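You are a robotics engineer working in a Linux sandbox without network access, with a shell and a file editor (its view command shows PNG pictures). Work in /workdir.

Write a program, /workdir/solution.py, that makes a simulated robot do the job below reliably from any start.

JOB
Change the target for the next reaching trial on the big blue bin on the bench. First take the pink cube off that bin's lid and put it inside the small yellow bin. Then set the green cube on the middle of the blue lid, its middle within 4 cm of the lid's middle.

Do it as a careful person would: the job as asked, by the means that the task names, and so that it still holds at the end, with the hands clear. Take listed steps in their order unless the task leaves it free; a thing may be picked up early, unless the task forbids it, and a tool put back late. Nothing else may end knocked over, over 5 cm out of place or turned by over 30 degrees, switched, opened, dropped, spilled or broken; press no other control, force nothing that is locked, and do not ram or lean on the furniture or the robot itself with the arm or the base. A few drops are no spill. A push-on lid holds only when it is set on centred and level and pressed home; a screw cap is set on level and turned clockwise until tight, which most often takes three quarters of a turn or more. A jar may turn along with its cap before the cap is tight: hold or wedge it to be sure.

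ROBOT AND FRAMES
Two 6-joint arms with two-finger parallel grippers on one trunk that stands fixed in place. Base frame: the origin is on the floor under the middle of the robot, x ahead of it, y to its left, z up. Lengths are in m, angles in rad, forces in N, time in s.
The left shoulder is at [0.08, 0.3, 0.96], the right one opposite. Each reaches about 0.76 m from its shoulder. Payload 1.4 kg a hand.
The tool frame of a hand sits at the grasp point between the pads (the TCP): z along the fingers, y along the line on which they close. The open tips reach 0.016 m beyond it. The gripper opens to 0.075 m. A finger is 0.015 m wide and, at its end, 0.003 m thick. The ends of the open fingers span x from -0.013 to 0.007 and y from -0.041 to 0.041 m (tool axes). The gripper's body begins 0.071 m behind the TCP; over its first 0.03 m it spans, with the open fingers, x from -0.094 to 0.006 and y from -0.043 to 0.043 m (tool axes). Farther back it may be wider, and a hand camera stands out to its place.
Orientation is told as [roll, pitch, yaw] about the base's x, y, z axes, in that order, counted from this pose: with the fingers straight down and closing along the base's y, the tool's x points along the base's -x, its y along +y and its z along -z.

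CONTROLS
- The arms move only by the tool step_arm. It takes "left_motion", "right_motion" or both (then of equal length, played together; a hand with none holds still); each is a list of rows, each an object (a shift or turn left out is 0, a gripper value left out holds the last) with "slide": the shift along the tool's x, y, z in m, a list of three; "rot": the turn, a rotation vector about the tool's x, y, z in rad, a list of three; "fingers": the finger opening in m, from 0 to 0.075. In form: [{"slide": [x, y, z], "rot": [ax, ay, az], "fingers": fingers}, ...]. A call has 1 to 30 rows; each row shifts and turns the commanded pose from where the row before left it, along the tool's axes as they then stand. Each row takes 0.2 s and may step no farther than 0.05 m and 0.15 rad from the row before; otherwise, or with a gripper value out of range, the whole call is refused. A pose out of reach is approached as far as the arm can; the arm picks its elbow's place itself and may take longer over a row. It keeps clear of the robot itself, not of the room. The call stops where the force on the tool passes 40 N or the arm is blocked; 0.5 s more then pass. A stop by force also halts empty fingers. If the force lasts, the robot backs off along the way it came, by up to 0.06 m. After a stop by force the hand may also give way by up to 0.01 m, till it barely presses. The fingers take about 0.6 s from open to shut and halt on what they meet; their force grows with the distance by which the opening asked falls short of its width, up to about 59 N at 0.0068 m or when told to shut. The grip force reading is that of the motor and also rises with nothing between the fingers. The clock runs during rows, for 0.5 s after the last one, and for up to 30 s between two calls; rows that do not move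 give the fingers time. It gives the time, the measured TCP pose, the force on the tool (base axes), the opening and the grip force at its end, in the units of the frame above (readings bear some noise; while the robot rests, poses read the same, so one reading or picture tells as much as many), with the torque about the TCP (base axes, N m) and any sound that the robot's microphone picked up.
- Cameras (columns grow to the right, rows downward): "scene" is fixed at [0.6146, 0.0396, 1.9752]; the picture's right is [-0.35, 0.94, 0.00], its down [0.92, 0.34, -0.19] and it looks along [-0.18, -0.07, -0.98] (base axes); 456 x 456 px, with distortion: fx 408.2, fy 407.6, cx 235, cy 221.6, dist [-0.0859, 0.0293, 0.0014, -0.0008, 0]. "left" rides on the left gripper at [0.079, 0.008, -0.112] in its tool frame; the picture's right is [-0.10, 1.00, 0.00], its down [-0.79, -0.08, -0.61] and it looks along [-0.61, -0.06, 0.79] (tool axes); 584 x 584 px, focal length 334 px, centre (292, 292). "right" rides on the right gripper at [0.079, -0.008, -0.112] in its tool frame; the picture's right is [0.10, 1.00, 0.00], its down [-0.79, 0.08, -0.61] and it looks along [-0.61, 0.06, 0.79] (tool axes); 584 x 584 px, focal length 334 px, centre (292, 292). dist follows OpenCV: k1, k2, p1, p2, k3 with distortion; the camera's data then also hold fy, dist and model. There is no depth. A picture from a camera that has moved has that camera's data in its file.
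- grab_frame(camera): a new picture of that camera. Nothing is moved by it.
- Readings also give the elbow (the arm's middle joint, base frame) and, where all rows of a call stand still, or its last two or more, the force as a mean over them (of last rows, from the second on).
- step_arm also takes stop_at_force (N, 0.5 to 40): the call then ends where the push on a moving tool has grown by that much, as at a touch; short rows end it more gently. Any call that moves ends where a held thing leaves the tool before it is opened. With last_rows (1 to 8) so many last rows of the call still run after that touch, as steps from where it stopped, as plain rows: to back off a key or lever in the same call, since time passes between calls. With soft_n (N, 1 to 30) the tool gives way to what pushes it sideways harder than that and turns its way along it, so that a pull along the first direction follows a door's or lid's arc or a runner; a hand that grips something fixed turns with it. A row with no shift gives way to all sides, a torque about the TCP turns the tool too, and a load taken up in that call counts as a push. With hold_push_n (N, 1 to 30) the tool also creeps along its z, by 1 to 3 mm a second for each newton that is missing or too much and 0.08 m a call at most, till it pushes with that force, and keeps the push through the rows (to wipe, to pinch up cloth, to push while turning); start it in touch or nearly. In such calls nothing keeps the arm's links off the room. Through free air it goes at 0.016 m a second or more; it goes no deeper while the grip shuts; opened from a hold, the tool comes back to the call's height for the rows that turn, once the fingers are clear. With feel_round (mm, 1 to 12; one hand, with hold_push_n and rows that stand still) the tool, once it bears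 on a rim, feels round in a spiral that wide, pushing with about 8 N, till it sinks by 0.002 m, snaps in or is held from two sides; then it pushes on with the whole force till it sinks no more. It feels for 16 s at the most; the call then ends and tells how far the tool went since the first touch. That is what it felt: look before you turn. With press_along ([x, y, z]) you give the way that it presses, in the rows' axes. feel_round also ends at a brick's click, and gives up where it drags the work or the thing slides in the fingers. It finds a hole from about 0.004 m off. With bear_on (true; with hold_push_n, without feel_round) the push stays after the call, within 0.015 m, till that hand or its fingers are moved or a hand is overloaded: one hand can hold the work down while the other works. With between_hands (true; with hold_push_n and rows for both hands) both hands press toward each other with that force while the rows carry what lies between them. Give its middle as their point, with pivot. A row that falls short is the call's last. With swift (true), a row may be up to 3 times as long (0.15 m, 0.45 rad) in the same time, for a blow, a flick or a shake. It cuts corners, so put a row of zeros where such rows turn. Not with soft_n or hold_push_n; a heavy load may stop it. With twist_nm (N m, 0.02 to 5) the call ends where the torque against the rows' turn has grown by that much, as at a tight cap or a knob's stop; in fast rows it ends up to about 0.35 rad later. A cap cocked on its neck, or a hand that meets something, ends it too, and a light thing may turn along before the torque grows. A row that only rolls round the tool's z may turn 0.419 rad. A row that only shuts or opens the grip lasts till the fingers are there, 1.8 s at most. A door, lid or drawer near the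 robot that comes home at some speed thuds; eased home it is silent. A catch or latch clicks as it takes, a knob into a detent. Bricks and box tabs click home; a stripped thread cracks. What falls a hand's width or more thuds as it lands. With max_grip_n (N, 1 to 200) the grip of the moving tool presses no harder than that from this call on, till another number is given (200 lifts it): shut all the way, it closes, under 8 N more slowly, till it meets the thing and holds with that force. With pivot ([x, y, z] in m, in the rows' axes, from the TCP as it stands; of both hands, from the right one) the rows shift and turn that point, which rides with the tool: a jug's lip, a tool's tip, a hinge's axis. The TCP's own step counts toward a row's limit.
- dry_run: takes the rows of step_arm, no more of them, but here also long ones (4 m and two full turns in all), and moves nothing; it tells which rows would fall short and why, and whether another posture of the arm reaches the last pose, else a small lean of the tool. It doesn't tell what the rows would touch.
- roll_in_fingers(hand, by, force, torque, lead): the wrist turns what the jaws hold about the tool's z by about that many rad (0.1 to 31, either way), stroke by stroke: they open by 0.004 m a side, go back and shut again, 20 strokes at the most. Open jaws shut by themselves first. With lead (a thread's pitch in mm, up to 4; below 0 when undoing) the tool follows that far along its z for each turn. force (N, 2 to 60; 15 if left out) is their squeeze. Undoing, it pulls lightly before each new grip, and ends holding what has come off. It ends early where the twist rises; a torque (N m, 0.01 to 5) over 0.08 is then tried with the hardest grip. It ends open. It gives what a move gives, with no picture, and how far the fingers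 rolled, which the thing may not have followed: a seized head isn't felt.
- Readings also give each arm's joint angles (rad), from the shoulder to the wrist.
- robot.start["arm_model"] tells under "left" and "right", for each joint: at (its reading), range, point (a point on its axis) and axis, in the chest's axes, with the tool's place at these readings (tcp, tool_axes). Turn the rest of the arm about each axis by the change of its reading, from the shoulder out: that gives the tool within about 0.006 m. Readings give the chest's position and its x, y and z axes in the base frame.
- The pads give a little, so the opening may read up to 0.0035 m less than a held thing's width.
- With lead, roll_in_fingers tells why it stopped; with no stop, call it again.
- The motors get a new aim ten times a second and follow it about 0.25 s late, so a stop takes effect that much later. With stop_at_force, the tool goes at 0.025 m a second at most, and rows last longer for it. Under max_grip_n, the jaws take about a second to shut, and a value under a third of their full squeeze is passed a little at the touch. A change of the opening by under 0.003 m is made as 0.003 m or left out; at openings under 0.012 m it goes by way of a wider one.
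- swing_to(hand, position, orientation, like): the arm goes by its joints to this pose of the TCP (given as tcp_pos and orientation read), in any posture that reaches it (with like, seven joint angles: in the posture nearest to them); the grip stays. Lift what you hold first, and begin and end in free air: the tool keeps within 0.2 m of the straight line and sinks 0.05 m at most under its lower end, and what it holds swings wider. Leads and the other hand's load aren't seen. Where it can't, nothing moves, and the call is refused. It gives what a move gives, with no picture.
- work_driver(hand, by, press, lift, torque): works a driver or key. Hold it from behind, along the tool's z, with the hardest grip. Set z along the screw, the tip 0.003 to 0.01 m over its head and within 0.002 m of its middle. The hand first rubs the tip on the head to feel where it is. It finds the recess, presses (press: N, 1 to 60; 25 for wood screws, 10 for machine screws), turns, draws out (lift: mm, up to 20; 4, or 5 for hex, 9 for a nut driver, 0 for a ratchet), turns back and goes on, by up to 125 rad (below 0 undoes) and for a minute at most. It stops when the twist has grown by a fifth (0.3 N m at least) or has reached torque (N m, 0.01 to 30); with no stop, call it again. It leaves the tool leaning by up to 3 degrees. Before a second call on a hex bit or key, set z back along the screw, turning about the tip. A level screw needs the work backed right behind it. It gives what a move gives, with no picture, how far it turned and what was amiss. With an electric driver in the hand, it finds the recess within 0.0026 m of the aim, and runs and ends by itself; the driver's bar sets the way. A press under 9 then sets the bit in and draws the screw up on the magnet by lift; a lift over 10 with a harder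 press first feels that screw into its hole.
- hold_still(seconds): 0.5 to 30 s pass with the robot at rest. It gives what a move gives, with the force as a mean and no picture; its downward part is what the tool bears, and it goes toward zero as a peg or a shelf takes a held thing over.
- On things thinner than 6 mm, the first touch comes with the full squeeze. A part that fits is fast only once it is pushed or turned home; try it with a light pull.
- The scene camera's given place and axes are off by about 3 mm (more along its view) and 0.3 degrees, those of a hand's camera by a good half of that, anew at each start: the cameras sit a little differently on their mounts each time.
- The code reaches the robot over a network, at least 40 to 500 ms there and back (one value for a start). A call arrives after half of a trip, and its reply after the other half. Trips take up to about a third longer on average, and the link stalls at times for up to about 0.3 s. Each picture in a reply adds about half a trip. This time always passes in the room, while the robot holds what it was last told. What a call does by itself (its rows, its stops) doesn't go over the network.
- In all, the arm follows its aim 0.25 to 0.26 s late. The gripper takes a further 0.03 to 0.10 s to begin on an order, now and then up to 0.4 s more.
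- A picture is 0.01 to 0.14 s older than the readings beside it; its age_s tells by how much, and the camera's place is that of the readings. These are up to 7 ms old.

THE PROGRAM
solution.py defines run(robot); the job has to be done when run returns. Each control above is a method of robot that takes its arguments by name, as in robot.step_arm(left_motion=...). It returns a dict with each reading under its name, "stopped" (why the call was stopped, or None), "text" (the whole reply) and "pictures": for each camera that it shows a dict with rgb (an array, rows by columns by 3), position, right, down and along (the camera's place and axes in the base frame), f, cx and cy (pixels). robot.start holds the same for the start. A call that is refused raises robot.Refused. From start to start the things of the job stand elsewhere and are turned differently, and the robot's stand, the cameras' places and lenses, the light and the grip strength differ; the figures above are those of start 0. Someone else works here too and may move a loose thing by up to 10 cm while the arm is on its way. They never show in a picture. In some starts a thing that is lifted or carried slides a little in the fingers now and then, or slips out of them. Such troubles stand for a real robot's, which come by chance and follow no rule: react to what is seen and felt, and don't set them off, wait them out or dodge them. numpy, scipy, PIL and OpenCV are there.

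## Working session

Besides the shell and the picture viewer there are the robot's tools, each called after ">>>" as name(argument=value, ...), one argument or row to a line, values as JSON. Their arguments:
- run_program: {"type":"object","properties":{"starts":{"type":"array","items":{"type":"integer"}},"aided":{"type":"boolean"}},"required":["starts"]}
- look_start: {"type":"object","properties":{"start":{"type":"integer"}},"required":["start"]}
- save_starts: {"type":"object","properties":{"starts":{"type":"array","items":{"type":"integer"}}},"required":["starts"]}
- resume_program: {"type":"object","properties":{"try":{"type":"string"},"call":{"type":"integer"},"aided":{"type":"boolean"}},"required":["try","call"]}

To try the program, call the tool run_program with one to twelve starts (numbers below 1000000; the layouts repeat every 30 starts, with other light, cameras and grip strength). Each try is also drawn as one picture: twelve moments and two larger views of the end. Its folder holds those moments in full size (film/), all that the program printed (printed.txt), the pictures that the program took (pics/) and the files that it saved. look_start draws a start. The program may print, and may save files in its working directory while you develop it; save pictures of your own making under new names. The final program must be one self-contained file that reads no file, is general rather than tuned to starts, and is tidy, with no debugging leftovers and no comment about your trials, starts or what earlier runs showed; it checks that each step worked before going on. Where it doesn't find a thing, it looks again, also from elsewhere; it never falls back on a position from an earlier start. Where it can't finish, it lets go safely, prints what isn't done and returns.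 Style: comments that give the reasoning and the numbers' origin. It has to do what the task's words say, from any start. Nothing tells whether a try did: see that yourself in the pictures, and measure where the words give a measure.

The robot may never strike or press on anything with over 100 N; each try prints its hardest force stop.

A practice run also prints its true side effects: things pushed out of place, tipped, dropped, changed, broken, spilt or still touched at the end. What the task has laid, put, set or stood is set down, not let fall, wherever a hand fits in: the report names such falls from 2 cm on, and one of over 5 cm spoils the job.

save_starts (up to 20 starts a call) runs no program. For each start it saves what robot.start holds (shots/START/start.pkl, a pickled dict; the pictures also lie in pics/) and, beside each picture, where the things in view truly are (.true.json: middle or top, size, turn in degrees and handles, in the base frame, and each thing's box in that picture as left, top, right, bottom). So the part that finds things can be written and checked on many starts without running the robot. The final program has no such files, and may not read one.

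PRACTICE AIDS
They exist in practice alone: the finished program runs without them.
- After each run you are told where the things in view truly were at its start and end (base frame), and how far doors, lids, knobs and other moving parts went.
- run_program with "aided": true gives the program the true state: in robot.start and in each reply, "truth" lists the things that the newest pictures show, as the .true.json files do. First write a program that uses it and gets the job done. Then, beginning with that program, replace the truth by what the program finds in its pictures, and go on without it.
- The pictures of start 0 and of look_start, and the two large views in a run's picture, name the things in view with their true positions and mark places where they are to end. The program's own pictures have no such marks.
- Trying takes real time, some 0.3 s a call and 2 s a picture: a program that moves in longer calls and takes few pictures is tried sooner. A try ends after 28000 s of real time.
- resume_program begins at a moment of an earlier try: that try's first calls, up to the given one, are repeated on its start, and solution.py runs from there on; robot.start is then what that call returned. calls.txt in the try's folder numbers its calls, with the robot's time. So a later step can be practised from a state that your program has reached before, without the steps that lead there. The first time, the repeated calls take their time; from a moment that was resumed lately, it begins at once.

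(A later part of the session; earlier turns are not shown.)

```bash
cd /workdir && cat > summ.py <<'E'
import json,pickle,sys,glob,os
import numpy as np
for s in sorted(int(x) for x in os.listdir('shots')):
    t=json.load(open(f'shots/{s}/pics/000_scene.true.json'))['things']
    d=pickle.load(open(f'shots/{s}/start.pkl','rb'))
    p=d['pictures']['scene']
    print(s,'cam',p['position'],p['along'],p['rgb'].shape,p['f'],'chest',d['chest position'],'L',d['left_tcp_pos'],'R',d['right_tcp_pos'])
    for x in t:
        print('    ',x['name'],x.get('centre',x.get('top')),x['size'],x['yaw'],x.get('tilt'),x.get('box'))
E
python3 summ.py | head -330
```

```text
0 cam [0.6146 0.0396 1.9752] [-0.1788 -0.0659 -0.9817] (456, 456, 3) 408.2 chest [0.0, -0.0, 0.9601] L [0.3046, 0.3005, 1.0321] R [0.237, -0.4632, 1.0348]
     cube [0.55, -0.08, 1.054] [0.031, 0.031, 0.031] 0.0 0 [185, 247, 204, 264]
     cube bin [0.543, 0.224, 0.822] [0.15, 0.235, 0.125] 77.0 0 [261, 248, 354, 353]
     cube [0.52, -0.3, 1.054] [0.031, 0.031, 0.031] 0.0 0 [100, 202, 120, 221]
     rover bin lid panel [0.61, -0.242, 1.035] [0.12, 0.22] 0.0 None None
     cube [0.491, 0.266, 0.779] [0.031, 0.031, 0.031] -172.0 0 [315, 280, 328, 293]
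     cube [0.478, 0.208, 0.779] [0.031, 0.031, 0.031] 177.0 0 [297, 269, 311, 283]
     cube [0.537, 0.195, 0.779] [0.031, 0.031, 0.031] 155.0 0 [285, 287, 301, 301]
     rover bin lid [0.61, -0.25, 1.049] [0.402, 0.639, 0.033] 0.0 0 [-5, 140, 260, 381]
     rover bin [0.61, -0.25, 0.91] [0.389, 0.633, 0.3] 0.0 0 None
1 cam [0.3303 0.0974 1.9558] [ 0.2478 -0.1125 -0.9623] (456, 456, 3) 388.1 chest [-0.0, -0.0001, 0.9602] L [0.3986, 0.2981, 0.8851] R [0.3062, -0.3027, 0.8846]
     cube [0.6, -0.03, 1.054] [0.031, 0.031, 0.031] 0.0 0 [229, 195, 245, 214]
     cube bin [0.597, 0.317, 0.822] [0.15, 0.235, 0.125] 113.0 0 [77, 227, 176, 302]
     cube [0.57, -0.25, 1.054] [0.031, 0.031, 0.031] 0.0 0 [313, 171, 332, 189]
     rover bin lid panel [0.66, -0.192, 1.035] [0.12, 0.22] 0.0 None None
     cube [0.53, 0.321, 0.779] [0.031, 0.031, 0.031] -136.0 0 [135, 292, 147, 300]
     cube [0.554, 0.266, 0.779] [0.031, 0.031, 0.031] -147.0 0 [146, 277, 161, 292]
     cube [0.609, 0.289, 0.779] [0.031, 0.031, 0.031] -169.0 0 [133, 263, 148, 278]
     rover bin [0.66, -0.2, 0.91] [0.389, 0.633, 0.3] 0.0 0 [184, 193, 402, 270]
     rover bin lid [0.66, -0.2, 1.049] [0.402, 0.639, 0.033] 0.0 0 [157, 63, 420, 270]
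2 cam [ 0.657  -0.1171  1.973 ] [-0.2837  0.1301 -0.95  ] (456, 456, 3) 429.9 chest [0.0001, -0.0002, 0.96] L [0.3062, 0.3025, 1.0336] R [0.2388, -0.4623, 1.0348]
     cube [0.5, -0.08, 1.054] [0.031, 0.031, 0.031] 0.0 0 [209, 275, 228, 295]
     cube bin [0.481, 0.26, 0.822] [0.15, 0.235, 0.125] 113.0 0 [280, 190, 385, 291]
     cube [0.47, -0.3, 1.054] [0.031, 0.031, 0.031] 0.0 0 [107, 304, 129, 324]
     rover bin lid panel [0.56, -0.242, 1.035] [0.12, 0.22] 0.0 None None
     cube [0.414, 0.264, 0.779] [0.031, 0.031, 0.031] -136.0 0 [309, 217, 323, 233]
     cube [0.438, 0.209, 0.779] [0.031, 0.031, 0.031] -147.0 0 [298, 232, 311, 246]
     cube [0.493, 0.232, 0.779] [0.031, 0.031, 0.031] -169.0 0 [313, 245, 328, 259]
     rover bin lid [0.56, -0.25, 1.049] [0.402, 0.639, 0.033] 0.0 0 [-2, 214, 318, 462]
     rover bin [0.56, -0.25, 0.91] [0.389, 0.633, 0.3] 0.0 0 None
3 cam [ 0.1504 -0.2548  1.9584] [ 0.3138  0.2894 -0.9043] (456, 456, 3) 473.0 chest [0.0, 0.0001, 0.9598] L [0.3057, 0.3001, 1.0322] R [0.2365, -0.4633, 1.0343]
     cube [0.55, -0.03, 1.054] [0.031, 0.031, 0.031] 0.0 0 [273, 204, 294, 226]
     cube bin [0.548, 0.303, 0.822] [0.15, 0.235, 0.125] 112.0 0 [138, 126, 223, 231]
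     cube [0.52, -0.25, 1.054] [0.031, 0.031, 0.031] 0.0 0 [346, 280, 369, 304]
     rover bin lid panel [0.61, -0.192, 1.035] [0.12, 0.22] 0.0 None None
     cube [0.481, 0.309, 0.779] [0.031, 0.031, 0.031] -137.0 0 [161, 193, 173, 204]
     cube [0.503, 0.253, 0.779] [0.031, 0.031, 0.031] -148.0 0 [180, 200, 193, 211]
     cube [0.559, 0.275, 0.779] [0.031, 0.031, 0.031] -170.0 0 [188, 181, 201, 198]
4 cam [ 0.4482 -0.1819  2.0134] [-0.0834  0.2299 -0.9696] (456, 456, 3) 481.2 chest [-0.0001, 0.0, 0.96] L [0.3058, 0.3028, 1.033] R [0.2371, -0.463, 1.0345]
     cube [0.5, 0.02, 1.054] [0.031, 0.031, 0.031] 0.0 0 [281, 244, 300, 265]
     cube bin [0.485, 0.331, 0.822] [0.15, 0.235, 0.125] 98.0 0 [262, 117, 365, 199]
     cube [0.47, -0.2, 1.054] [0.031, 0.031, 0.031] 0.0 0 [229, 344, 250, 365]
     rover bin lid panel [0.56, -0.142, 1.035] [0.12, 0.22] 0.0 None None
     cube [0.43, 0.293, 0.779] [0.031, 0.031, 0.031] -162.0 0 [280, 163, 292, 173]
     cube [0.421, 0.352, 0.779] [0.031, 0.031, 0.031] -151.0 0 [283, 143, 296, 158]
     cube [0.489, 0.301, 0.779] [0.031, 0.031, 0.031] 176.0 0 [301, 167, 315, 177]
     rover bin lid [0.56, -0.15, 1.049] [0.402, 0.639, 0.033] 0.0 0 [146, 182, 424, 461]
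5 cam [0.607  0.0596 2.0125] [-0.1553 -0.0711 -0.9853] (456, 456, 3) 465.7 chest [-0.0, -0.0001, 0.9601] L [0.3081, 0.3023, 1.0329] R [0.2369, -0.4624, 1.0345]
     cube [0.55, -0.03, 1.054] [0.031, 0.031, 0.031] 0.0 0 [196, 249, 216, 270]
     cube bin [0.531, 0.312, 0.822] [0.15, 0.235, 0.125] 101.0 0 [297, 263, 382, 374]
     cube [0.52, -0.25, 1.054] [0.031, 0.031, 0.031] 0.0 0 [106, 193, 128, 214]
     rover bin lid panel [0.61, -0.192, 1.035] [0.12, 0.22] 0.0 None None
     cube [0.466, 0.33, 0.779] [0.031, 0.031, 0.031] -148.0 0 [342, 290, 357, 303]
     cube [0.478, 0.271, 0.779] [0.031, 0.031, 0.031] -159.0 0 [321, 285, 334, 297]
     cube [0.537, 0.283, 0.779] [0.031, 0.031, 0.031] 179.0 0 [315, 306, 331, 322]
6 cam [ 0.4542 -0.1362  1.9144] [ 0.0734  0.141  -0.9873] (456, 456, 3) 431.2 chest [-0.0001, -0.0001, 0.9599] L [0.3993, 0.2997, 0.8869] R [0.3084, -0.3003, 0.8846]
     cube [0.6, -0.03, 1.054] [0.031, 0.031, 0.031] 0.0 0 [265, 200, 286, 222]
     cube bin [0.602, 0.239, 0.822] [0.15, 0.235, 0.125] 87.0 0 [169, 87, 272, 183]
     cube [0.57, -0.25, 1.054] [0.031, 0.031, 0.031] 0.0 0 [304, 305, 327, 327]
     rover bin lid panel [0.66, -0.192, 1.035] [0.12, 0.22] 0.0 None None
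     cube [0.544, 0.272, 0.779] [0.031, 0.031, 0.031] -162.0 0 [188, 133, 205, 151]
     cube [0.54, 0.212, 0.779] [0.031, 0.031, 0.031] -173.0 0 [198, 153, 212, 167]
     cube [0.6, 0.209, 0.779] [0.031, 0.031, 0.031] 165.0 0 [218, 145, 232, 158]
     rover bin [0.66, -0.2, 0.91] [0.389, 0.633, 0.3] 0.0 0 None
     rover bin lid [0.66, -0.2, 1.049] [0.402, 0.639, 0.033] 0.0 0 [196, 111, 474, 451]
7 cam [0.2104 0.1076 1.9093] [ 0.3761 -0.1317 -0.9172] (456, 456, 3) 403.8 chest [-0.0, -0.0001, 0.9601] L [0.3972, 0.3036, 0.885] R [0.3059, -0.3007, 0.8845]
     cube [0.6, -0.03, 1.054] [0.031, 0.031, 0.031] 0.0 0 [225, 196, 242, 216]
     cube bin [0.588, 0.302, 0.822] [0.15, 0.235, 0.125] 107.0 0 [71, 228, 168, 326]
     cube [0.57, -0.25, 1.054] [0.031, 0.031, 0.031] 0.0 0 [314, 180, 333, 198]
     rover bin lid panel [0.66, -0.192, 1.035] [0.12, 0.22] 0.0 None None
     cube [0.54, 0.255, 0.779] [0.031, 0.031, 0.031] -153.0 0 [136, 287, 154, 303]
     cube [0.597, 0.273, 0.779] [0.031, 0.031, 0.031] -175.0 0 [127, 271, 142, 287]
     rover bin [0.66, -0.2, 0.91] [0.389, 0.633, 0.3] 0.0 0 [176, 207, 413, 285]
     rover bin lid [0.66, -0.2, 1.049] [0.402, 0.639, 0.033] 0.0 0 [158, 80, 426, 272]
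8 cam [ 0.1969 -0.0457  1.8969] [ 0.3738  0.0364 -0.9268] (456, 456, 3) 439.0 chest [0.0, 0.0001, 0.96] L [0.3934, 0.3003, 0.8927] R [0.3062, -0.3007, 0.8844]
     cube [0.6, -0.03, 1.054] [0.031, 0.031, 0.031] 0.0 0 [239, 185, 255, 205]
     cube bin [0.591, 0.293, 0.822] [0.15, 0.235, 0.125] 108.0 0 [84, 171, 160, 278]
     cube [0.57, -0.25, 1.054] [0.031, 0.031, 0.031] 0.0 0 [342, 208, 360, 228]
     rover bin lid panel [0.66, -0.192, 1.035] [0.12, 0.22] 0.0 None None
     cube [0.525, 0.303, 0.779] [0.031, 0.031, 0.031] -141.0 0 [113, 245, 124, 252]
     cube [0.543, 0.246, 0.779] [0.031, 0.031, 0.031] -152.0 0 [132, 241, 147, 255]
     cube [0.6, 0.264, 0.779] [0.031, 0.031, 0.031] -174.0 0 [130, 222, 145, 236]
     rover bin [0.66, -0.2, 0.91] [0.389, 0.633, 0.3] 0.0 0 [180, 196, 470, 293]
     rover bin lid [0.66, -0.2, 1.049] [0.402, 0.639, 0.033] 0.0 0 [177, 93, 473, 281]
9 cam [ 0.749  -0.0045  2.0044] [-0.3101  0.0055 -0.9507] (456, 456, 3) 410.5 chest [0.0002, -0.0001, 0.96] L [0.3061, 0.2976, 1.0329] R [0.2377, -0.461, 1.0342]
     cube [0.55, -0.08, 1.054] [0.031, 0.031, 0.031] 0.0 0 [195, 259, 210, 275]
     cube bin [0.545, 0.331, 0.822] [0.15, 0.235, 0.125] 109.0 0 [309, 229, 399, 327]
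     cube [0.52, -0.3, 1.054] [0.031, 0.031, 0.031] 0.0 0 [101, 248, 118, 263]
     rover bin lid panel [0.61, -0.242, 1.035] [0.12, 0.22] 0.0 None None
     cube [0.478, 0.339, 0.779] [0.031, 0.031, 0.031] -140.0 0 [340, 253, 355, 267]
     cube [0.498, 0.283, 0.779] [0.031, 0.031, 0.031] -151.0 0 [324, 260, 337, 274]
     cube [0.555, 0.303, 0.779] [0.031, 0.031, 0.031] -173.0 0 [332, 279, 345, 292]
     rover bin lid [0.61, -0.25, 1.049] [0.402, 0.639, 0.033] 0.0 0 [-6, 209, 268, 388]
     rover bin [0.61, -0.25, 0.91] [0.389, 0.633, 0.3] 0.0 0 None
10 cam [0.8237 0.1133 1.9668] [-0.3736 -0.0744 -0.9246] (456, 456, 3) 424.2 chest [0.0002, -0.0001, 0.9601] L [0.3035, 0.3002, 1.0331] R [0.2372, -0.4638, 1.0349]
     cube [0.55, -0.03, 1.054] [0.031, 0.031, 0.031] 0.0 0 [188, 245, 205, 264]
     cube bin [0.54, 0.352, 0.822] [0.15, 0.235, 0.125] 101.0 0 [307, 256, 381, 350]
     cube [0.52, -0.25, 1.054] [0.031, 0.031, 0.031] 0.0 0 [99, 216, 117, 234]
     rover bin lid panel [0.61, -0.192, 1.035] [0.12, 0.22] 0.0 None None
     cube [0.487, 0.311, 0.779] [0.031, 0.031, 0.031] -159.0 0 [318, 280, 333, 293]
     cube [0.475, 0.369, 0.779] [0.031, 0.031, 0.031] -148.0 0 [338, 279, 354, 294]
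     cube [0.546, 0.323, 0.779] [0.031, 0.031, 0.031] 179.0 0 [320, 300, 334, 314]
11 cam [ 0.0679 -0.0141  1.9442] [ 0.4334 -0.0723 -0.8983] (456, 456, 3) 374.7 chest [0.0, 0.0001, 0.9601] L [0.306, 0.3003, 1.0333] R [0.237, -0.4632, 1.0347]
     cube [0.55, 0.02, 1.054] [0.031, 0.031, 0.031] 0.0 0 [184, 203, 198, 220]
     cube bin [0.546, 0.287, 0.822] [0.15, 0.235, 0.125] 73.0 0 [80, 216, 146, 301]
     cube [0.52, -0.2, 1.054] [0.031, 0.031, 0.031] 0.0 0 [266, 201, 281, 216]
     rover bin lid panel [0.61, -0.142, 1.035] [0.12, 0.22] 0.0 None None
     cube [0.48, 0.275, 0.779] [0.031, 0.031, 0.031] 173.0 0 [118, 276, 127, 288]
     cube [0.497, 0.333, 0.779] [0.031, 0.031, 0.031] -176.0 0 [108, 273, 112, 285]
     cube [0.537, 0.258, 0.779] [0.031, 0.031, 0.031] 151.0 0 [121, 258, 131, 271]
12 cam [ 0.4699 -0.2531  2.0123] [-0.0602  0.3041 -0.9507] (456, 456, 3) 484.5 chest [-0.0001, -0.0, 0.9598] L [0.3058, 0.2998, 1.0328] R [0.2368, -0.4639, 1.035]
     cube [0.55, 0.02, 1.054] [0.031, 0.031, 0.031] 0.0 0 [288, 239, 306, 259]
     cube bin [0.533, 0.367, 0.822] [0.15, 0.235, 0.125] 95.0 0 [255, 109, 349, 185]
     cube [0.52, -0.2, 1.054] [0.031, 0.031, 0.031] 0.0 0 [253, 345, 273, 364]
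     rover bin lid panel [0.61, -0.142, 1.035] [0.12, 0.22] 0.0 None None
     cube [0.476, 0.331, 0.779] [0.031, 0.031, 0.031] -165.0 0 [270, 155, 281, 161]
     cube [0.47, 0.391, 0.779] [0.031, 0.031, 0.031] -154.0 0 [271, 136, 285, 152]
     cube [0.536, 0.337, 0.779] [0.031, 0.031, 0.031] 173.0 0 [293, 157, 305, 163]
13 cam [0.4773 0.1029 1.9641] [ 0.0459 -0.1526 -0.9872] (456, 456, 3) 437.5 chest [0.0001, 0.0, 0.96] L [0.3993, 0.3011, 0.8855] R [0.3058, -0.3005, 0.8847]
     cube [0.6, -0.03, 1.054] [0.031, 0.031, 0.031] 0.0 0 [188, 205, 207, 225]
     cube bin [0.592, 0.29, 0.822] [0.15, 0.235, 0.125] 117.0 0 [114, 312, 219, 394]
     cube [0.57, -0.25, 1.054] [0.031, 0.031, 0.031] 0.0 0 [232, 113, 250, 133]
     rover bin lid panel [0.66, -0.192, 1.035] [0.12, 0.22] 0.0 None None
     cube [0.525, 0.289, 0.779] [0.031, 0.031, 0.031] -132.0 0 [190, 346, 206, 364]
     cube [0.553, 0.236, 0.779] [0.031, 0.031, 0.031] -143.0 0 [186, 324, 202, 341]
     cube [0.606, 0.263, 0.779] [0.031, 0.031, 0.031] -165.0 0 [165, 330, 178, 343]
     rover bin [0.66, -0.2, 0.91] [0.389, 0.633, 0.3] 0.0 0 None
     rover bin lid [0.66, -0.2, 1.049] [0.402, 0.639, 0.033] 0.0 0 [70, -1, 312, 286]
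14 cam [ 0.0584 -0.1317  2.1967] [ 0.3395  0.0867 -0.9366] (456, 456, 3) 564.4 chest [0.0002, 0.0, 0.96] L [0.3973, 0.302, 0.8853] R [0.3063, -0.2979, 0.8843]
     cube [0.6, -0.03, 1.054] [0.031, 0.031, 0.031] 0.0 0 [244, 167, 260, 187]
     cube bin [0.591, 0.294, 0.822] [0.15, 0.235, 0.125] 88.0 0 [103, 136, 172, 243]
     cube [0.57, -0.25, 1.054] [0.031, 0.031, 0.031] 0.0 0 [337, 201, 355, 222]
     rover bin lid panel [0.66, -0.192, 1.035] [0.12, 0.22] 0.0 None None
     cube [0.53, 0.266, 0.779] [0.031, 0.031, 0.031] -172.0 0 [129, 211, 143, 226]
     cube [0.59, 0.264, 0.779] [0.031, 0.031, 0.031] 166.0 0 [136, 191, 151, 208]
     rover bin [0.66, -0.2, 0.91] [0.389, 0.633, 0.3] 0.0 0 [189, 169, 463, 294]
     rover bin lid [0.66, -0.2, 1.049] [0.402, 0.639, 0.033] 0.0 0 [186, 75, 473, 282]
15 cam [0.6006 0.0097 1.965 ] [-0.1723 -0.0209 -0.9848] (456, 456, 3) 393.5 chest [-0.0002, 0.0, 0.96] L [0.3057, 0.3007, 1.033] R [0.2375, -0.4619, 1.0342]
     cube [0.55, -0.03, 1.054] [0.031, 0.031, 0.031] 0.0 0 [214, 258, 229, 274]
     cube bin [0.564, 0.209, 0.822] [0.15, 0.235, 0.125] 92.0 0 [280, 241, 339, 331]
     cube [0.52, -0.25, 1.054] [0.031, 0.031, 0.031] 0.0 0 [122, 234, 139, 249]
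     rover bin lid panel [0.61, -0.192, 1.035] [0.12, 0.22] 0.0 None None
     cube [0.503, 0.237, 0.779] [0.031, 0.031, 0.031] -157.0 0 [308, 261, 322, 273]
     cube [0.505, 0.177, 0.779] [0.031, 0.031, 0.031] -168.0 0 [289, 259, 301, 271]
     cube [0.565, 0.179, 0.779] [0.031, 0.031, 0.031] 170.0 0 [287, 279, 300, 292]
16 cam [0.439  0.0551 1.9305] [ 0.0614 -0.0818 -0.9948] (456, 456, 3) 417.4 chest [-0.0001, 0.0001, 0.96] L [0.3968, 0.3025, 0.8854] R [0.307, -0.3008, 0.8845]
     cube [0.6, -0.03, 1.054] [0.031, 0.031, 0.031] 0.0 0 [186, 176, 206, 197]
     cube bin [0.604, 0.243, 0.822] [0.15, 0.235, 0.125] 84.0 0 [82, 232, 192, 337]
     cube [0.57, -0.25, 1.054] [0.031, 0.031, 0.031] 0.0 0 [258, 104, 279, 127]
     rover bin lid panel [0.66, -0.192, 1.035] [0.12, 0.22] 0.0 None None
     cube [0.548, 0.279, 0.779] [0.031, 0.031, 0.031] -165.0 0 [143, 299, 160, 314]
     cube [0.541, 0.22, 0.779] [0.031, 0.031, 0.031] -176.0 0 [158, 282, 175, 298]
     cube [0.601, 0.213, 0.779] [0.031, 0.031, 0.031] 162.0 0 [142, 268, 159, 283]
     rover bin [0.66, -0.2, 0.91] [0.389, 0.633, 0.3] 0.0 0 None
     rover bin lid [0.66, -0.2, 1.049] [0.402, 0.639, 0.033] 0.0 0 [76, -16, 364, 263]
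17 cam [0.5334 0.1003 2.0109] [-0.0195 -0.1638 -0.9863] (456, 456, 3) 375.7 chest [-0.0, 0.0002, 0.96] L [0.3105, 0.3004, 1.033] R [0.2343, -0.4616, 1.0341]
     cube [0.55, -0.08, 1.054] [0.031, 0.031, 0.031] 0.0 0 [214, 208, 227, 222]
     cube bin [0.543, 0.289, 0.822] [0.15, 0.235, 0.125] 80.0 0 [196, 318, 280, 379]
     cube [0.52, -0.3, 1.054] [0.031, 0.031, 0.031] 0.0 0 [216, 127, 229, 143]
     rover bin lid panel [0.61, -0.242, 1.035] [0.12, 0.22] 0.0 None None
     cube [0.479, 0.27, 0.779] [0.031, 0.031, 0.031] -180.0 0 [252, 331, 263, 343]
     cube [0.489, 0.329, 0.779] [0.031, 0.031, 0.031] -169.0 0 [251, 349, 263, 363]
     cube [0.538, 0.259, 0.779] [0.031, 0.031, 0.031] 158.0 0 [232, 329, 245, 342]
     rover bin lid [0.61, -0.25, 1.049] [0.402, 0.639, 0.033] 0.0 0 [110, 50, 277, 279]
18 cam [ 0.2006 -0.2787  1.9392] [ 0.2713  0.2782 -0.9214] (456, 456, 3) 439.7 chest [-0.0, -0.0, 0.9598] L [0.3062, 0.3003, 1.0331] R [0.2384, -0.4623, 1.0345]
     cube [0.55, -0.08, 1.054] [0.031, 0.031, 0.031] 0.0 0 [275, 204, 295, 226]
     cube bin [0.537, 0.251, 0.822] [0.15, 0.235, 0.125] 102.0 0 [142, 124, 234, 226]
     cube [0.52, -0.3, 1.054] [0.031, 0.031, 0.031] 0.0 0 [343, 282, 365, 305]
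     rover bin lid panel [0.61, -0.242, 1.035] [0.12, 0.22] 0.0 None None
     cube [0.472, 0.268, 0.779] [0.031, 0.031, 0.031] -147.0 0 [165, 185, 179, 200]
     cube [0.484, 0.209, 0.779] [0.031, 0.031, 0.031] -158.0 0 [181, 195, 194, 208]
     cube [0.543, 0.222, 0.779] [0.031, 0.031, 0.031] 180.0 0 [193, 179, 205, 193]
     rover bin lid [0.61, -0.25, 1.049] [0.402, 0.639, 0.033] 0.0 0 [211, 121, 473, 414]
     rover bin [0.61, -0.25, 0.91] [0.389, 0.633, 0.3] 0.0 0 [217, 179, 461, 408]
19 cam [0.6693 0.1055 1.9304] [-0.2322 -0.1509 -0.9609] (456, 456, 3) 418.2 chest [-0.0, 0.0001, 0.9599] L [0.3059, 0.3003, 1.0331] R [0.2365, -0.4626, 1.0342]
     cube [0.55, -0.08, 1.054] [0.031, 0.031, 0.031] 0.0 0 [183, 235, 204, 255]
     cube bin [0.547, 0.183, 0.822] [0.15, 0.235, 0.125] 78.0 0 [234, 263, 342, 373]
     cube [0.52, -0.3, 1.054] [0.031, 0.031, 0.031] 0.0 0 [110, 172, 130, 193]
     rover bin lid panel [0.61, -0.242, 1.035] [0.12, 0.22] 0.0 None None
     cube [0.495, 0.225, 0.779] [0.031, 0.031, 0.031] -171.0 0 [299, 303, 315, 318]
     cube [0.482, 0.166, 0.779] [0.031, 0.031, 0.031] 178.0 0 [284, 287, 299, 303]
     cube [0.541, 0.154, 0.779] [0.031, 0.031, 0.031] 156.0 0 [268, 303, 284, 319]
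     rover bin lid [0.61, -0.25, 1.049] [0.402, 0.639, 0.033] 0.0 0 [-5, 102, 267, 375]
20 cam [ 0.1824 -0.1701  1.98  ] [ 0.226   0.2011 -0.9532] (456, 456, 3) 451.8 chest [0.0, -0.0001, 0.9601] L [0.306, 0.3025, 1.0334] R [0.2367, -0.4627, 1.0345]
     cube [0.5, -0.03, 1.054] [0.031, 0.031, 0.031] 0.0 0 [275, 198, 295, 219]
     cube bin [0.507, 0.304, 0.822] [0.15, 0.235, 0.125] 98.0 0 [142, 106, 231, 211]
     cube [0.47, -0.25, 1.054] [0.031, 0.031, 0.031] 0.0 0 [346, 274, 368, 295]
     rover bin lid panel [0.56, -0.192, 1.035] [0.12, 0.22] 0.0 None None
     cube [0.444, 0.326, 0.779] [0.031, 0.031, 0.031] -151.0 0 [161, 169, 175, 185]
     cube [0.452, 0.266, 0.779] [0.031, 0.031, 0.031] -162.0 0 [177, 180, 191, 194]
     cube [0.511, 0.274, 0.779] [0.031, 0.031, 0.031] 176.0 0 [189, 163, 202, 179]
     rover bin lid [0.56, -0.2, 1.049] [0.402, 0.639, 0.033] 0.0 0 [209, 105, 473, 399]
     rover bin [0.56, -0.2, 0.91] [0.389, 0.633, 0.3] 0.0 0 [216, 174, 464, 393]
21 cam [ 0.6102 -0.1068  2.0018] [-0.1873  0.1491 -0.9709] (456, 456, 3) 456.9 chest [-0.0, 0.0, 0.9599] L [0.3034, 0.2977, 1.0322] R [0.2379, -0.4622, 1.0338]
     cube [0.55, 0.02, 1.054] [0.031, 0.031, 0.031] 0.0 0 [256, 262, 276, 283]
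     cube bin [0.552, 0.284, 0.822] [0.15, 0.235, 0.125] 84.0 0 [290, 167, 393, 267]
     cube [0.52, -0.2, 1.054] [0.031, 0.031, 0.031] 0.0 0 [162, 318, 184, 340]
     rover bin lid panel [0.61, -0.142, 1.035] [0.12, 0.22] 0.0 None None
     cube [0.489, 0.26, 0.779] [0.031, 0.031, 0.031] -176.0 0 [306, 206, 321, 222]
     cube [0.495, 0.32, 0.779] [0.031, 0.031, 0.031] -165.0 0 [322, 195, 339, 212]
     cube [0.549, 0.254, 0.779] [0.031, 0.031, 0.031] 162.0 0 [319, 225, 333, 238]
22 cam [0.1099 0.0479 1.9306] [ 0.337  -0.144  -0.9304] (456, 456, 3) 383.8 chest [0.0002, -0.0, 0.9598] L [0.3058, 0.3021, 1.0326] R [0.2369, -0.4626, 1.0347]
     cube [0.5, -0.03, 1.054] [0.031, 0.031, 0.031] 0.0 0 [192, 197, 209, 216]
     cube bin [0.512, 0.243, 0.822] [0.15, 0.235, 0.125] 95.0 0 [75, 217, 161, 316]
     cube [0.47, -0.25, 1.054] [0.031, 0.031, 0.031] 0.0 0 [278, 176, 294, 194]
     rover bin lid panel [0.56, -0.192, 1.035] [0.12, 0.22] 0.0 None None
     cube [0.449, 0.267, 0.779] [0.031, 0.031, 0.031] -154.0 0 [114, 285, 130, 299]
     cube [0.455, 0.207, 0.779] [0.031, 0.031, 0.031] -165.0 0 [132, 276, 148, 291]
     cube [0.515, 0.213, 0.779] [0.031, 0.031, 0.031] 173.0 0 [126, 260, 139, 273]
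     rover bin lid [0.56, -0.2, 1.049] [0.402, 0.639, 0.033] 0.0 0 [126, 78, 382, 270]
     rover bin [0.56, -0.2, 0.91] [0.389, 0.633, 0.3] 0.0 0 [147, 197, 371, 280]
23 cam [0.1108 0.0915 1.9115] [ 0.3182 -0.1793 -0.9309] (456, 456, 3) 389.1 chest [0.0001, 0.0001, 0.9601] L [0.3062, 0.2993, 1.0329] R [0.2387, -0.4651, 1.0351]
     cube [0.5, -0.03, 1.054] [0.031, 0.031, 0.031] 0.0 0 [189, 189, 206, 209]
     cube bin [0.488, 0.245, 0.822] [0.15, 0.235, 0.125] 89.0 0 [75, 227, 164, 329]
     cube [0.47, -0.25, 1.054] [0.031, 0.031, 0.031] 0.0 0 [273, 160, 291, 179]
     rover bin lid panel [0.56, -0.192, 1.035] [0.12, 0.22] 0.0 None None
     cube [0.428, 0.276, 0.779] [0.031, 0.031, 0.031] -160.0 0 [116, 297, 132, 314]
     cube [0.428, 0.216, 0.779] [0.031, 0.031, 0.031] -171.0 0 [135, 288, 150, 304]
     cube [0.488, 0.215, 0.779] [0.031, 0.031, 0.031] 167.0 0 [128, 271, 142, 286]
     rover bin lid [0.56, -0.2, 1.049] [0.402, 0.639, 0.033] 0.0 0 [115, 62, 378, 266]
     rover bin [0.56, -0.2, 0.91] [0.389, 0.633, 0.3] 0.0 0 [146, 173, 368, 275]
24 cam [ 0.1127 -0.1887  1.9747] [ 0.3598  0.1934 -0.9128] (456, 456, 3) 500.9 chest [0.0001, -0.0, 0.96] L [0.3055, 0.2992, 1.0326] R [0.2378, -0.4615, 1.034]
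     cube [0.55, -0.03, 1.054] [0.031, 0.031, 0.031] 0.0 0 [257, 189, 276, 212]
     cube bin [0.525, 0.341, 0.822] [0.15, 0.235, 0.125] 125.0 0 [94, 134, 163, 241]
     cube [0.52, -0.25, 1.054] [0.031, 0.031, 0.031] 0.0 0 [351, 248, 373, 272]
     rover bin lid panel [0.61, -0.192, 1.035] [0.12, 0.22] 0.0 None None
     cube [0.459, 0.332, 0.779] [0.031, 0.031, 0.031] -124.0 0 [112, 208, 128, 218]
     cube [0.493, 0.282, 0.779] [0.031, 0.031, 0.031] -135.0 0 [136, 206, 150, 216]
     cube [0.542, 0.316, 0.779] [0.031, 0.031, 0.031] -157.0 0 [135, 187, 150, 202]
25 cam [ 0.3339 -0.2297  1.9145] [ 0.2243  0.1873 -0.9563] (456, 456, 3) 465.9 chest [0.0, -0.0001, 0.9599] L [0.3973, 0.3027, 0.886] R [0.308, -0.3002, 0.885]
     cube [0.6, -0.08, 1.054] [0.031, 0.031, 0.031] 0.0 0 [254, 191, 275, 215]
     cube bin [0.592, 0.262, 0.822] [0.15, 0.235, 0.125] 104.0 0 [109, 95, 200, 211]
     cube [0.57, -0.3, 1.054] [0.031, 0.031, 0.031] 0.0 0 [334, 273, 359, 298]
     rover bin lid panel [0.66, -0.242, 1.035] [0.12, 0.22] 0.0 None None
     cube [0.527, 0.277, 0.779] [0.031, 0.031, 0.031] -145.0 0 [129, 168, 143, 183]
     cube [0.541, 0.218, 0.779] [0.031, 0.031, 0.031] -156.0 0 [147, 176, 162, 192]
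     cube [0.599, 0.233, 0.779] [0.031, 0.031, 0.031] -178.0 0 [159, 156, 171, 174]
     rover bin [0.66, -0.25, 0.91] [0.389, 0.633, 0.3] 0.0 0 [196, 166, 467, 400]
     rover bin lid [0.66, -0.25, 1.049] [0.402, 0.639, 0.033] 0.0 0 [181, 88, 473, 410]
26 cam [ 0.1312 -0.0306  1.9892] [ 0.3576 -0.0135 -0.9338] (456, 456, 3) 364.4 chest [0.0001, 0.0, 0.96] L [0.3037, 0.3008, 1.0325] R [0.2361, -0.4592, 1.0339]
     cube [0.55, -0.03, 1.054] [0.031, 0.031, 0.031] 0.0 0 [224, 195, 236, 209]
     cube bin [0.538, 0.355, 0.822] [0.15, 0.235, 0.125] 87.0 0 [91, 198, 146, 275]
     cube [0.52, -0.25, 1.054] [0.031, 0.031, 0.031] 0.0 0 [302, 202, 316, 216]
     rover bin lid panel [0.61, -0.192, 1.035] [0.12, 0.22] 0.0 None None
     cube [0.477, 0.328, 0.779] [0.031, 0.031, 0.031] -173.0 0 [122, 252, 132, 264]
     cube [0.537, 0.325, 0.779] [0.031, 0.031, 0.031] 165.0 0 [124, 236, 134, 247]
27 cam [0.55   0.2498 1.9375] [-0.0265 -0.2464 -0.9688] (456, 456, 3) 381.3 chest [0.0, -0.0001, 0.96] L [0.3974, 0.2999, 0.8858] R [0.3064, -0.3003, 0.8848]
     cube [0.6, -0.03, 1.054] [0.031, 0.031, 0.031] 0.0 0 [195, 195, 210, 211]
     cube bin [0.601, 0.285, 0.822] [0.15, 0.235, 0.125] 110.0 0 [167, 290, 258, 380]
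     cube [0.57, -0.25, 1.054] [0.031, 0.031, 0.031] 0.0 0 [199, 113, 213, 130]
     rover bin lid panel [0.66, -0.192, 1.035] [0.12, 0.22] 0.0 None None
     cube [0.534, 0.293, 0.779] [0.031, 0.031, 0.031] -139.0 0 [234, 325, 244, 340]
     cube [0.555, 0.237, 0.779] [0.031, 0.031, 0.031] -150.0 0 [225, 307, 239, 321]
     cube [0.611, 0.257, 0.779] [0.031, 0.031, 0.031] -172.0 0 [208, 317, 221, 330]
     rover bin [0.66, -0.2, 0.91] [0.389, 0.633, 0.3] 0.0 0 [132, 252, 244, 265]
     rover bin lid [0.66, -0.2, 1.049] [0.402, 0.639, 0.033] 0.0 0 [93, 39, 263, 270]
28 cam [0.071  0.0098 1.9422] [ 0.423  -0.1002 -0.9006] (456, 456, 3) 377.6 chest [0.0, 0.0001, 0.96] L [0.306, 0.3009, 1.0331] R [0.2382, -0.4617, 1.0341]
     cube [0.55, -0.03, 1.054] [0.031, 0.031, 0.031] 0.0 0 [202, 197, 216, 215]
     cube bin [0.528, 0.276, 0.822] [0.15, 0.235, 0.125] 117.0 0 [74, 219, 161, 313]
     cube [0.52, -0.25, 1.054] [0.031, 0.031, 0.031] 0.0 0 [284, 190, 299, 207]
     rover bin lid panel [0.61, -0.192, 1.035] [0.12, 0.22] 0.0 None None
     cube [0.461, 0.275, 0.779] [0.031, 0.031, 0.031] -132.0 0 [117, 284, 132, 296]
     cube [0.488, 0.222, 0.779] [0.031, 0.031, 0.031] -143.0 0 [133, 272, 147, 285]
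     cube [0.542, 0.249, 0.779] [0.031, 0.031, 0.031] -165.0 0 [123, 258, 137, 273]
29 cam [ 0.4394 -0.2675  2.0044] [ 0.0112  0.3337 -0.9426] (456, 456, 3) 499.8 chest [0.0, -0.0, 0.9599] L [0.3055, 0.2997, 1.0326] R [0.2376, -0.4609, 1.0337]
     cube [0.55, 0.02, 1.054] [0.031, 0.031, 0.031] 0.0 0 [275, 235, 293, 253]
     cube bin [0.538, 0.342, 0.822] [0.15, 0.235, 0.125] 87.0 0 [217, 117, 311, 188]
     cube [0.52, -0.2, 1.054] [0.031, 0.031, 0.031] 0.0 0 [267, 348, 286, 367]
     rover bin lid panel [0.61, -0.142, 1.035] [0.12, 0.22] 0.0 None None
     cube [0.477, 0.315, 0.779] [0.031, 0.031, 0.031] -173.0 0 [232, 163, 244, 168]
     cube [0.479, 0.375, 0.779] [0.031, 0.031, 0.031] -162.0 0 [232, 143, 246, 160]
     cube [0.537, 0.312, 0.779] [0.031, 0.031, 0.031] 165.0 0 [257, 163, 268, 168]
```

```bash
cd /workdir && cat > mont.py <<'E'
import pickle,numpy as np,cv2
from PIL import Image
for k in range(0,30,6):
    ims=[]
    for s in range(k,k+6):
        d=pickle.load(open(f'shots/{s}/start.pkl','rb'))
        im=cv2.resize(d['pictures']['scene']['rgb'],None,fx=1.4,fy=1.4,interpolation=cv2.INTER_CUBIC)
        cv2.putText(im,str(s),(5,25),0,0.9,(255,0,0),2)
        ims.append(im)
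    Image.fromarray(np.vstack([np.hstack(ims[:3]),np.hstack(ims[3:])])).save(f'/tmp/m{k}.png')
E
python3 mont.py
```

```text
(no output)
```

View /tmp/m0.png

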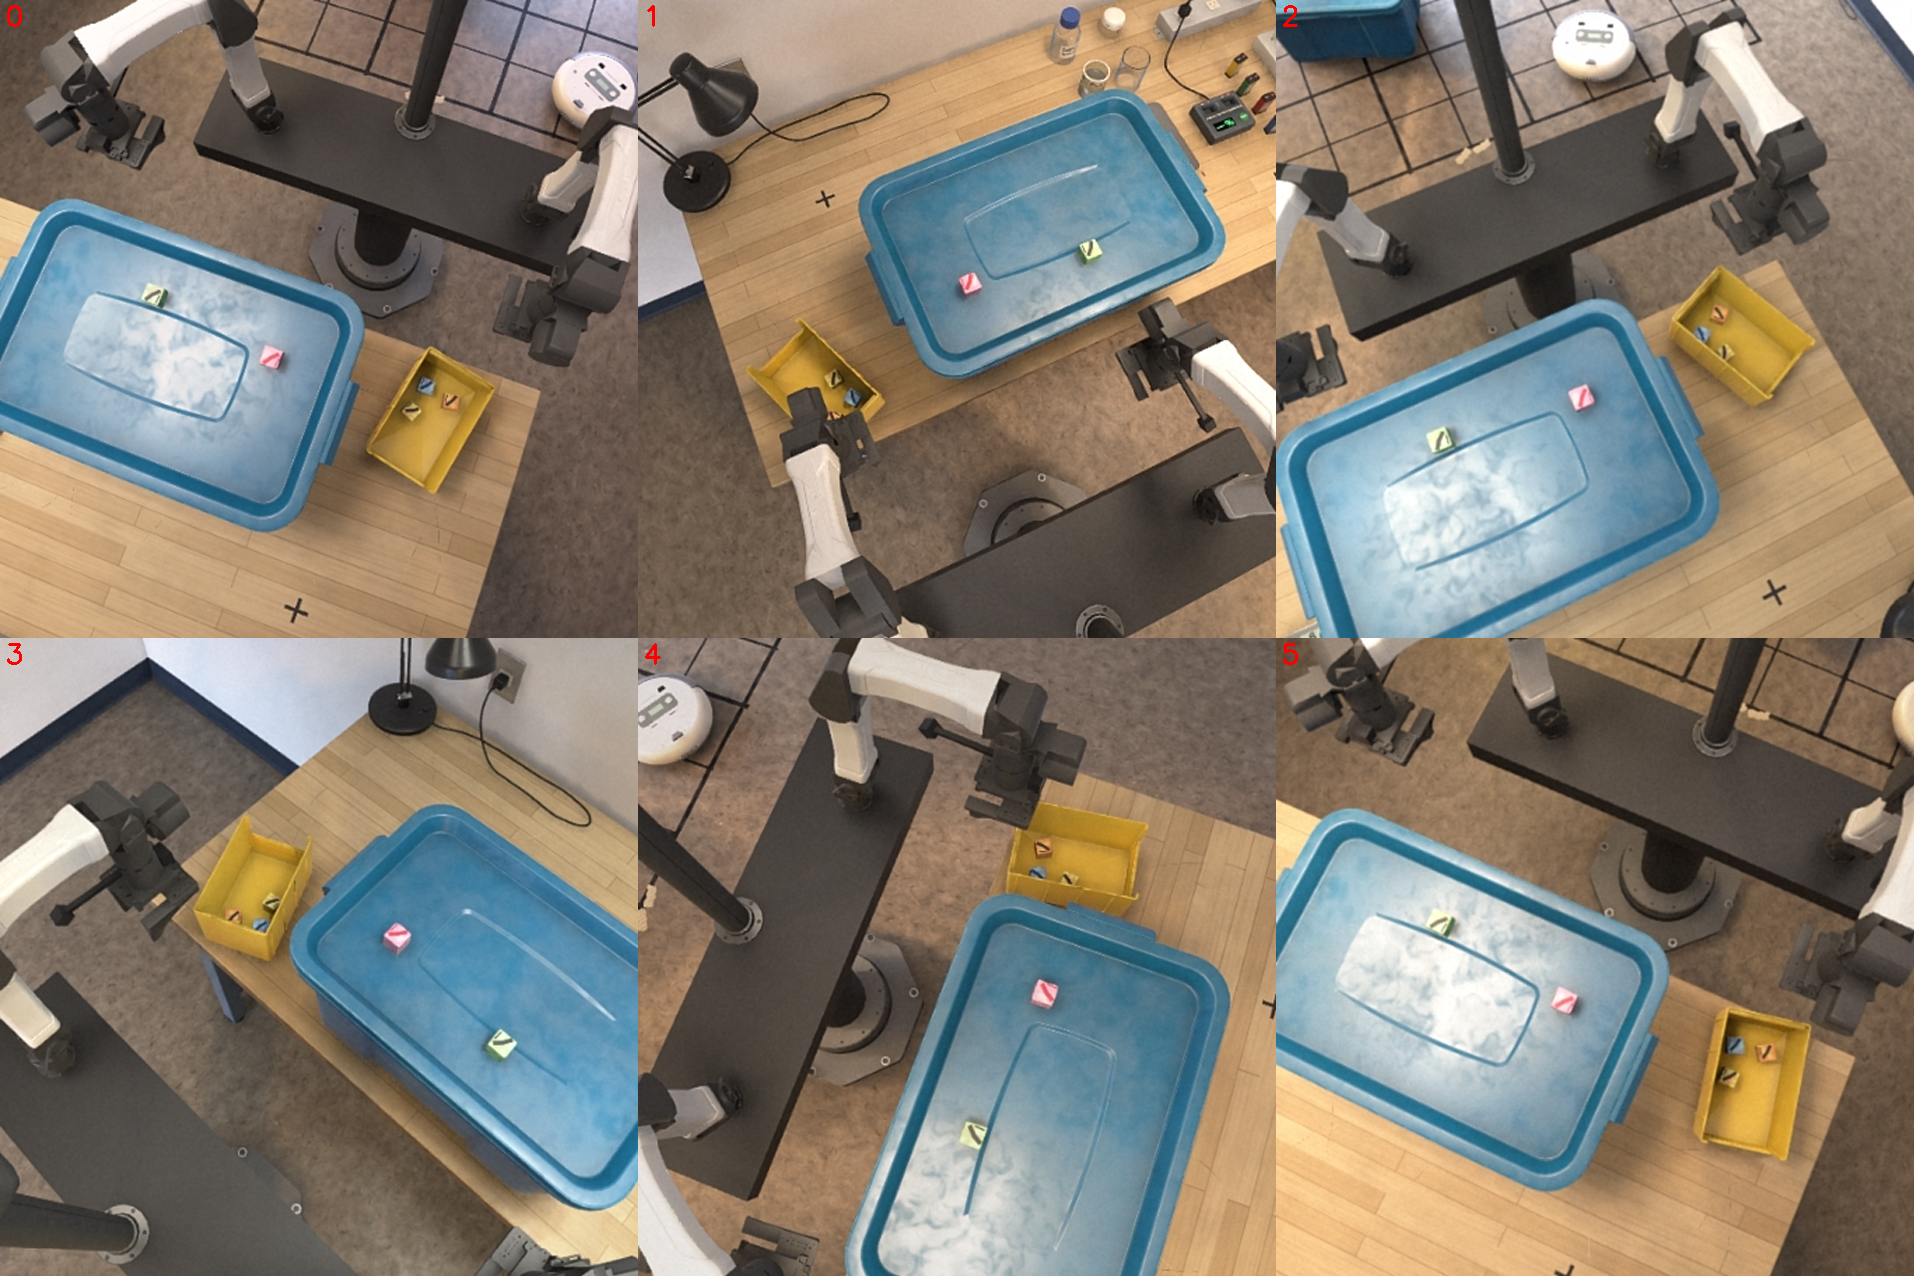

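View /tmp/m6.png

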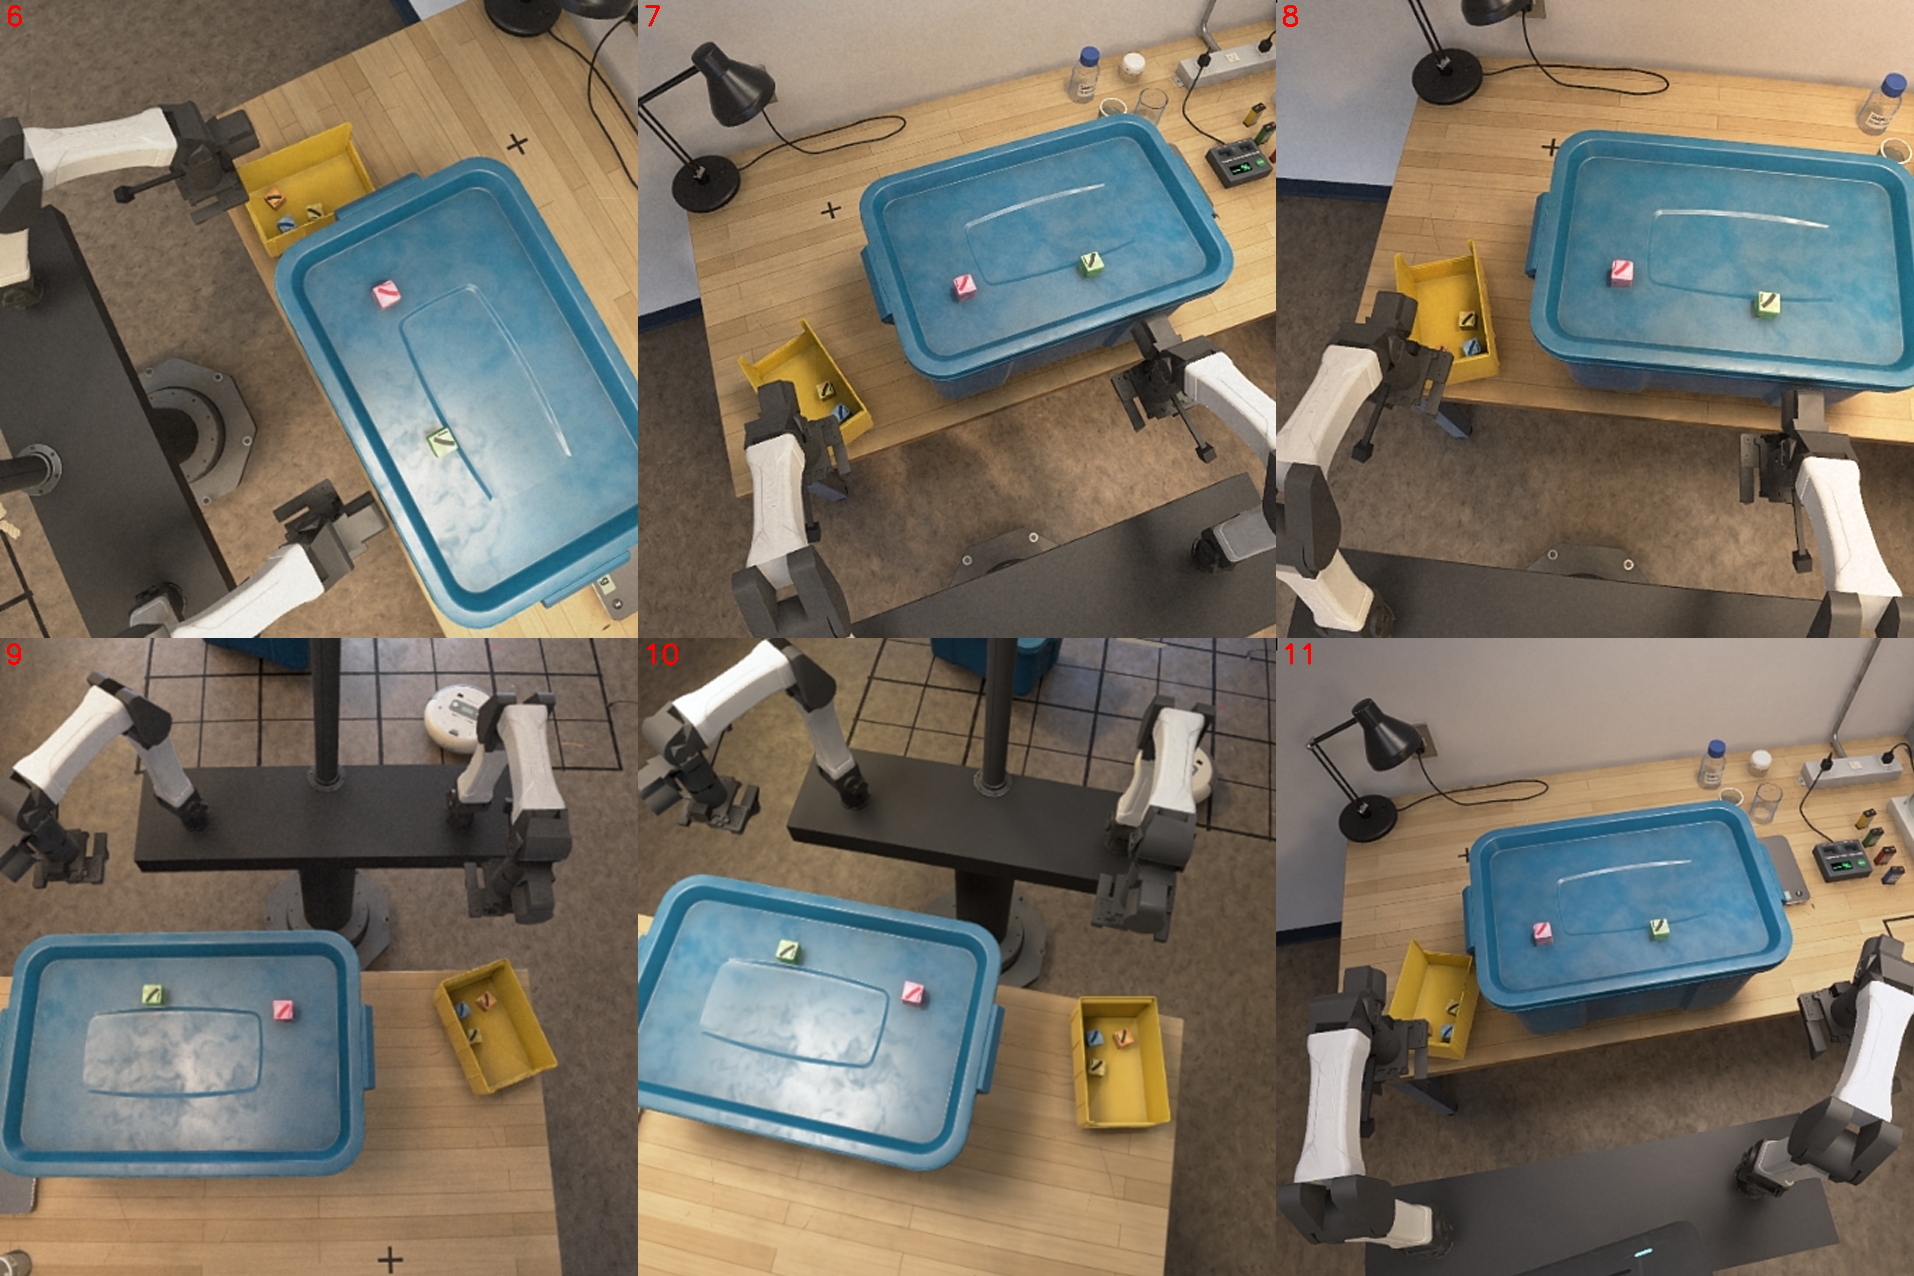

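```bash
cd /workdir && cat > kin.py <<'E'
import numpy as np, pickle
from scipy.spatial.transform import Rotation as Rot
def proj(cam,P):
    P=np.atleast_2d(P)-np.array(cam['position'])
    x=P@np.array(cam['right']);y=P@np.array(cam['down']);z=P@np.array(cam['along'])
    x=x/z;y=y/z
    if 'dist' in cam:
        k1,k2,p1,p2,k3=cam['dist'];r2=x*x+y*y;k=1+k1*r2+k2*r2*r2+k3*r2**3
        x,y=x*k+2*p1*x*y+p2*(r2+2*x*x),y*k+p1*(r2+2*y*y)+2*p2*x*y
    return np.c_[cam['cx']+cam['f']*x,cam['cy']+cam.get('fy',cam['f'])*y]
E
cat > t1.py <<'E'
from kin import *
import cv2
from PIL import Image
ims=[]
for s,side in ((3,'left'),(4,'left'),(1,'right'),(6,'left'),(8,'right'),(9,'right')):
    d=pickle.load(open(f'shots/{s}/start.pkl','rb'))
    c=d['pictures']['scene']
    u=proj(c,[d['pictures'][side]['position'],d[side+'_tcp_pos']]+[np.array(p)+d['chest position'] for p in d['arm_model'][side]['point'][3:]])
    x0,y0=np.clip((u[0]+u[-1])/2-65,0,456-130).astype(int)
    im=cv2.resize(c['rgb'][y0:y0+130,x0:x0+130],None,fx=4,fy=4,interpolation=cv2.INTER_CUBIC)
    im=(255*(im/255.)**0.6).astype(np.uint8)
    for i,q in enumerate(u):
        cv2.circle(im,tuple(((q-[x0,y0])*4).astype(int)),4,[(255,0,0),(0,255,0),(0,0,255),(0,0,255),(0,0,255),(0,0,255)][i],-1)
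    ims.append(im)
Image.fromarray(np.vstack([np.hstack(ims[:3]),np.hstack(ims[3:])])).save('/tmp/a.png')
E
python3 t1.py
```

```text
(no output)
```

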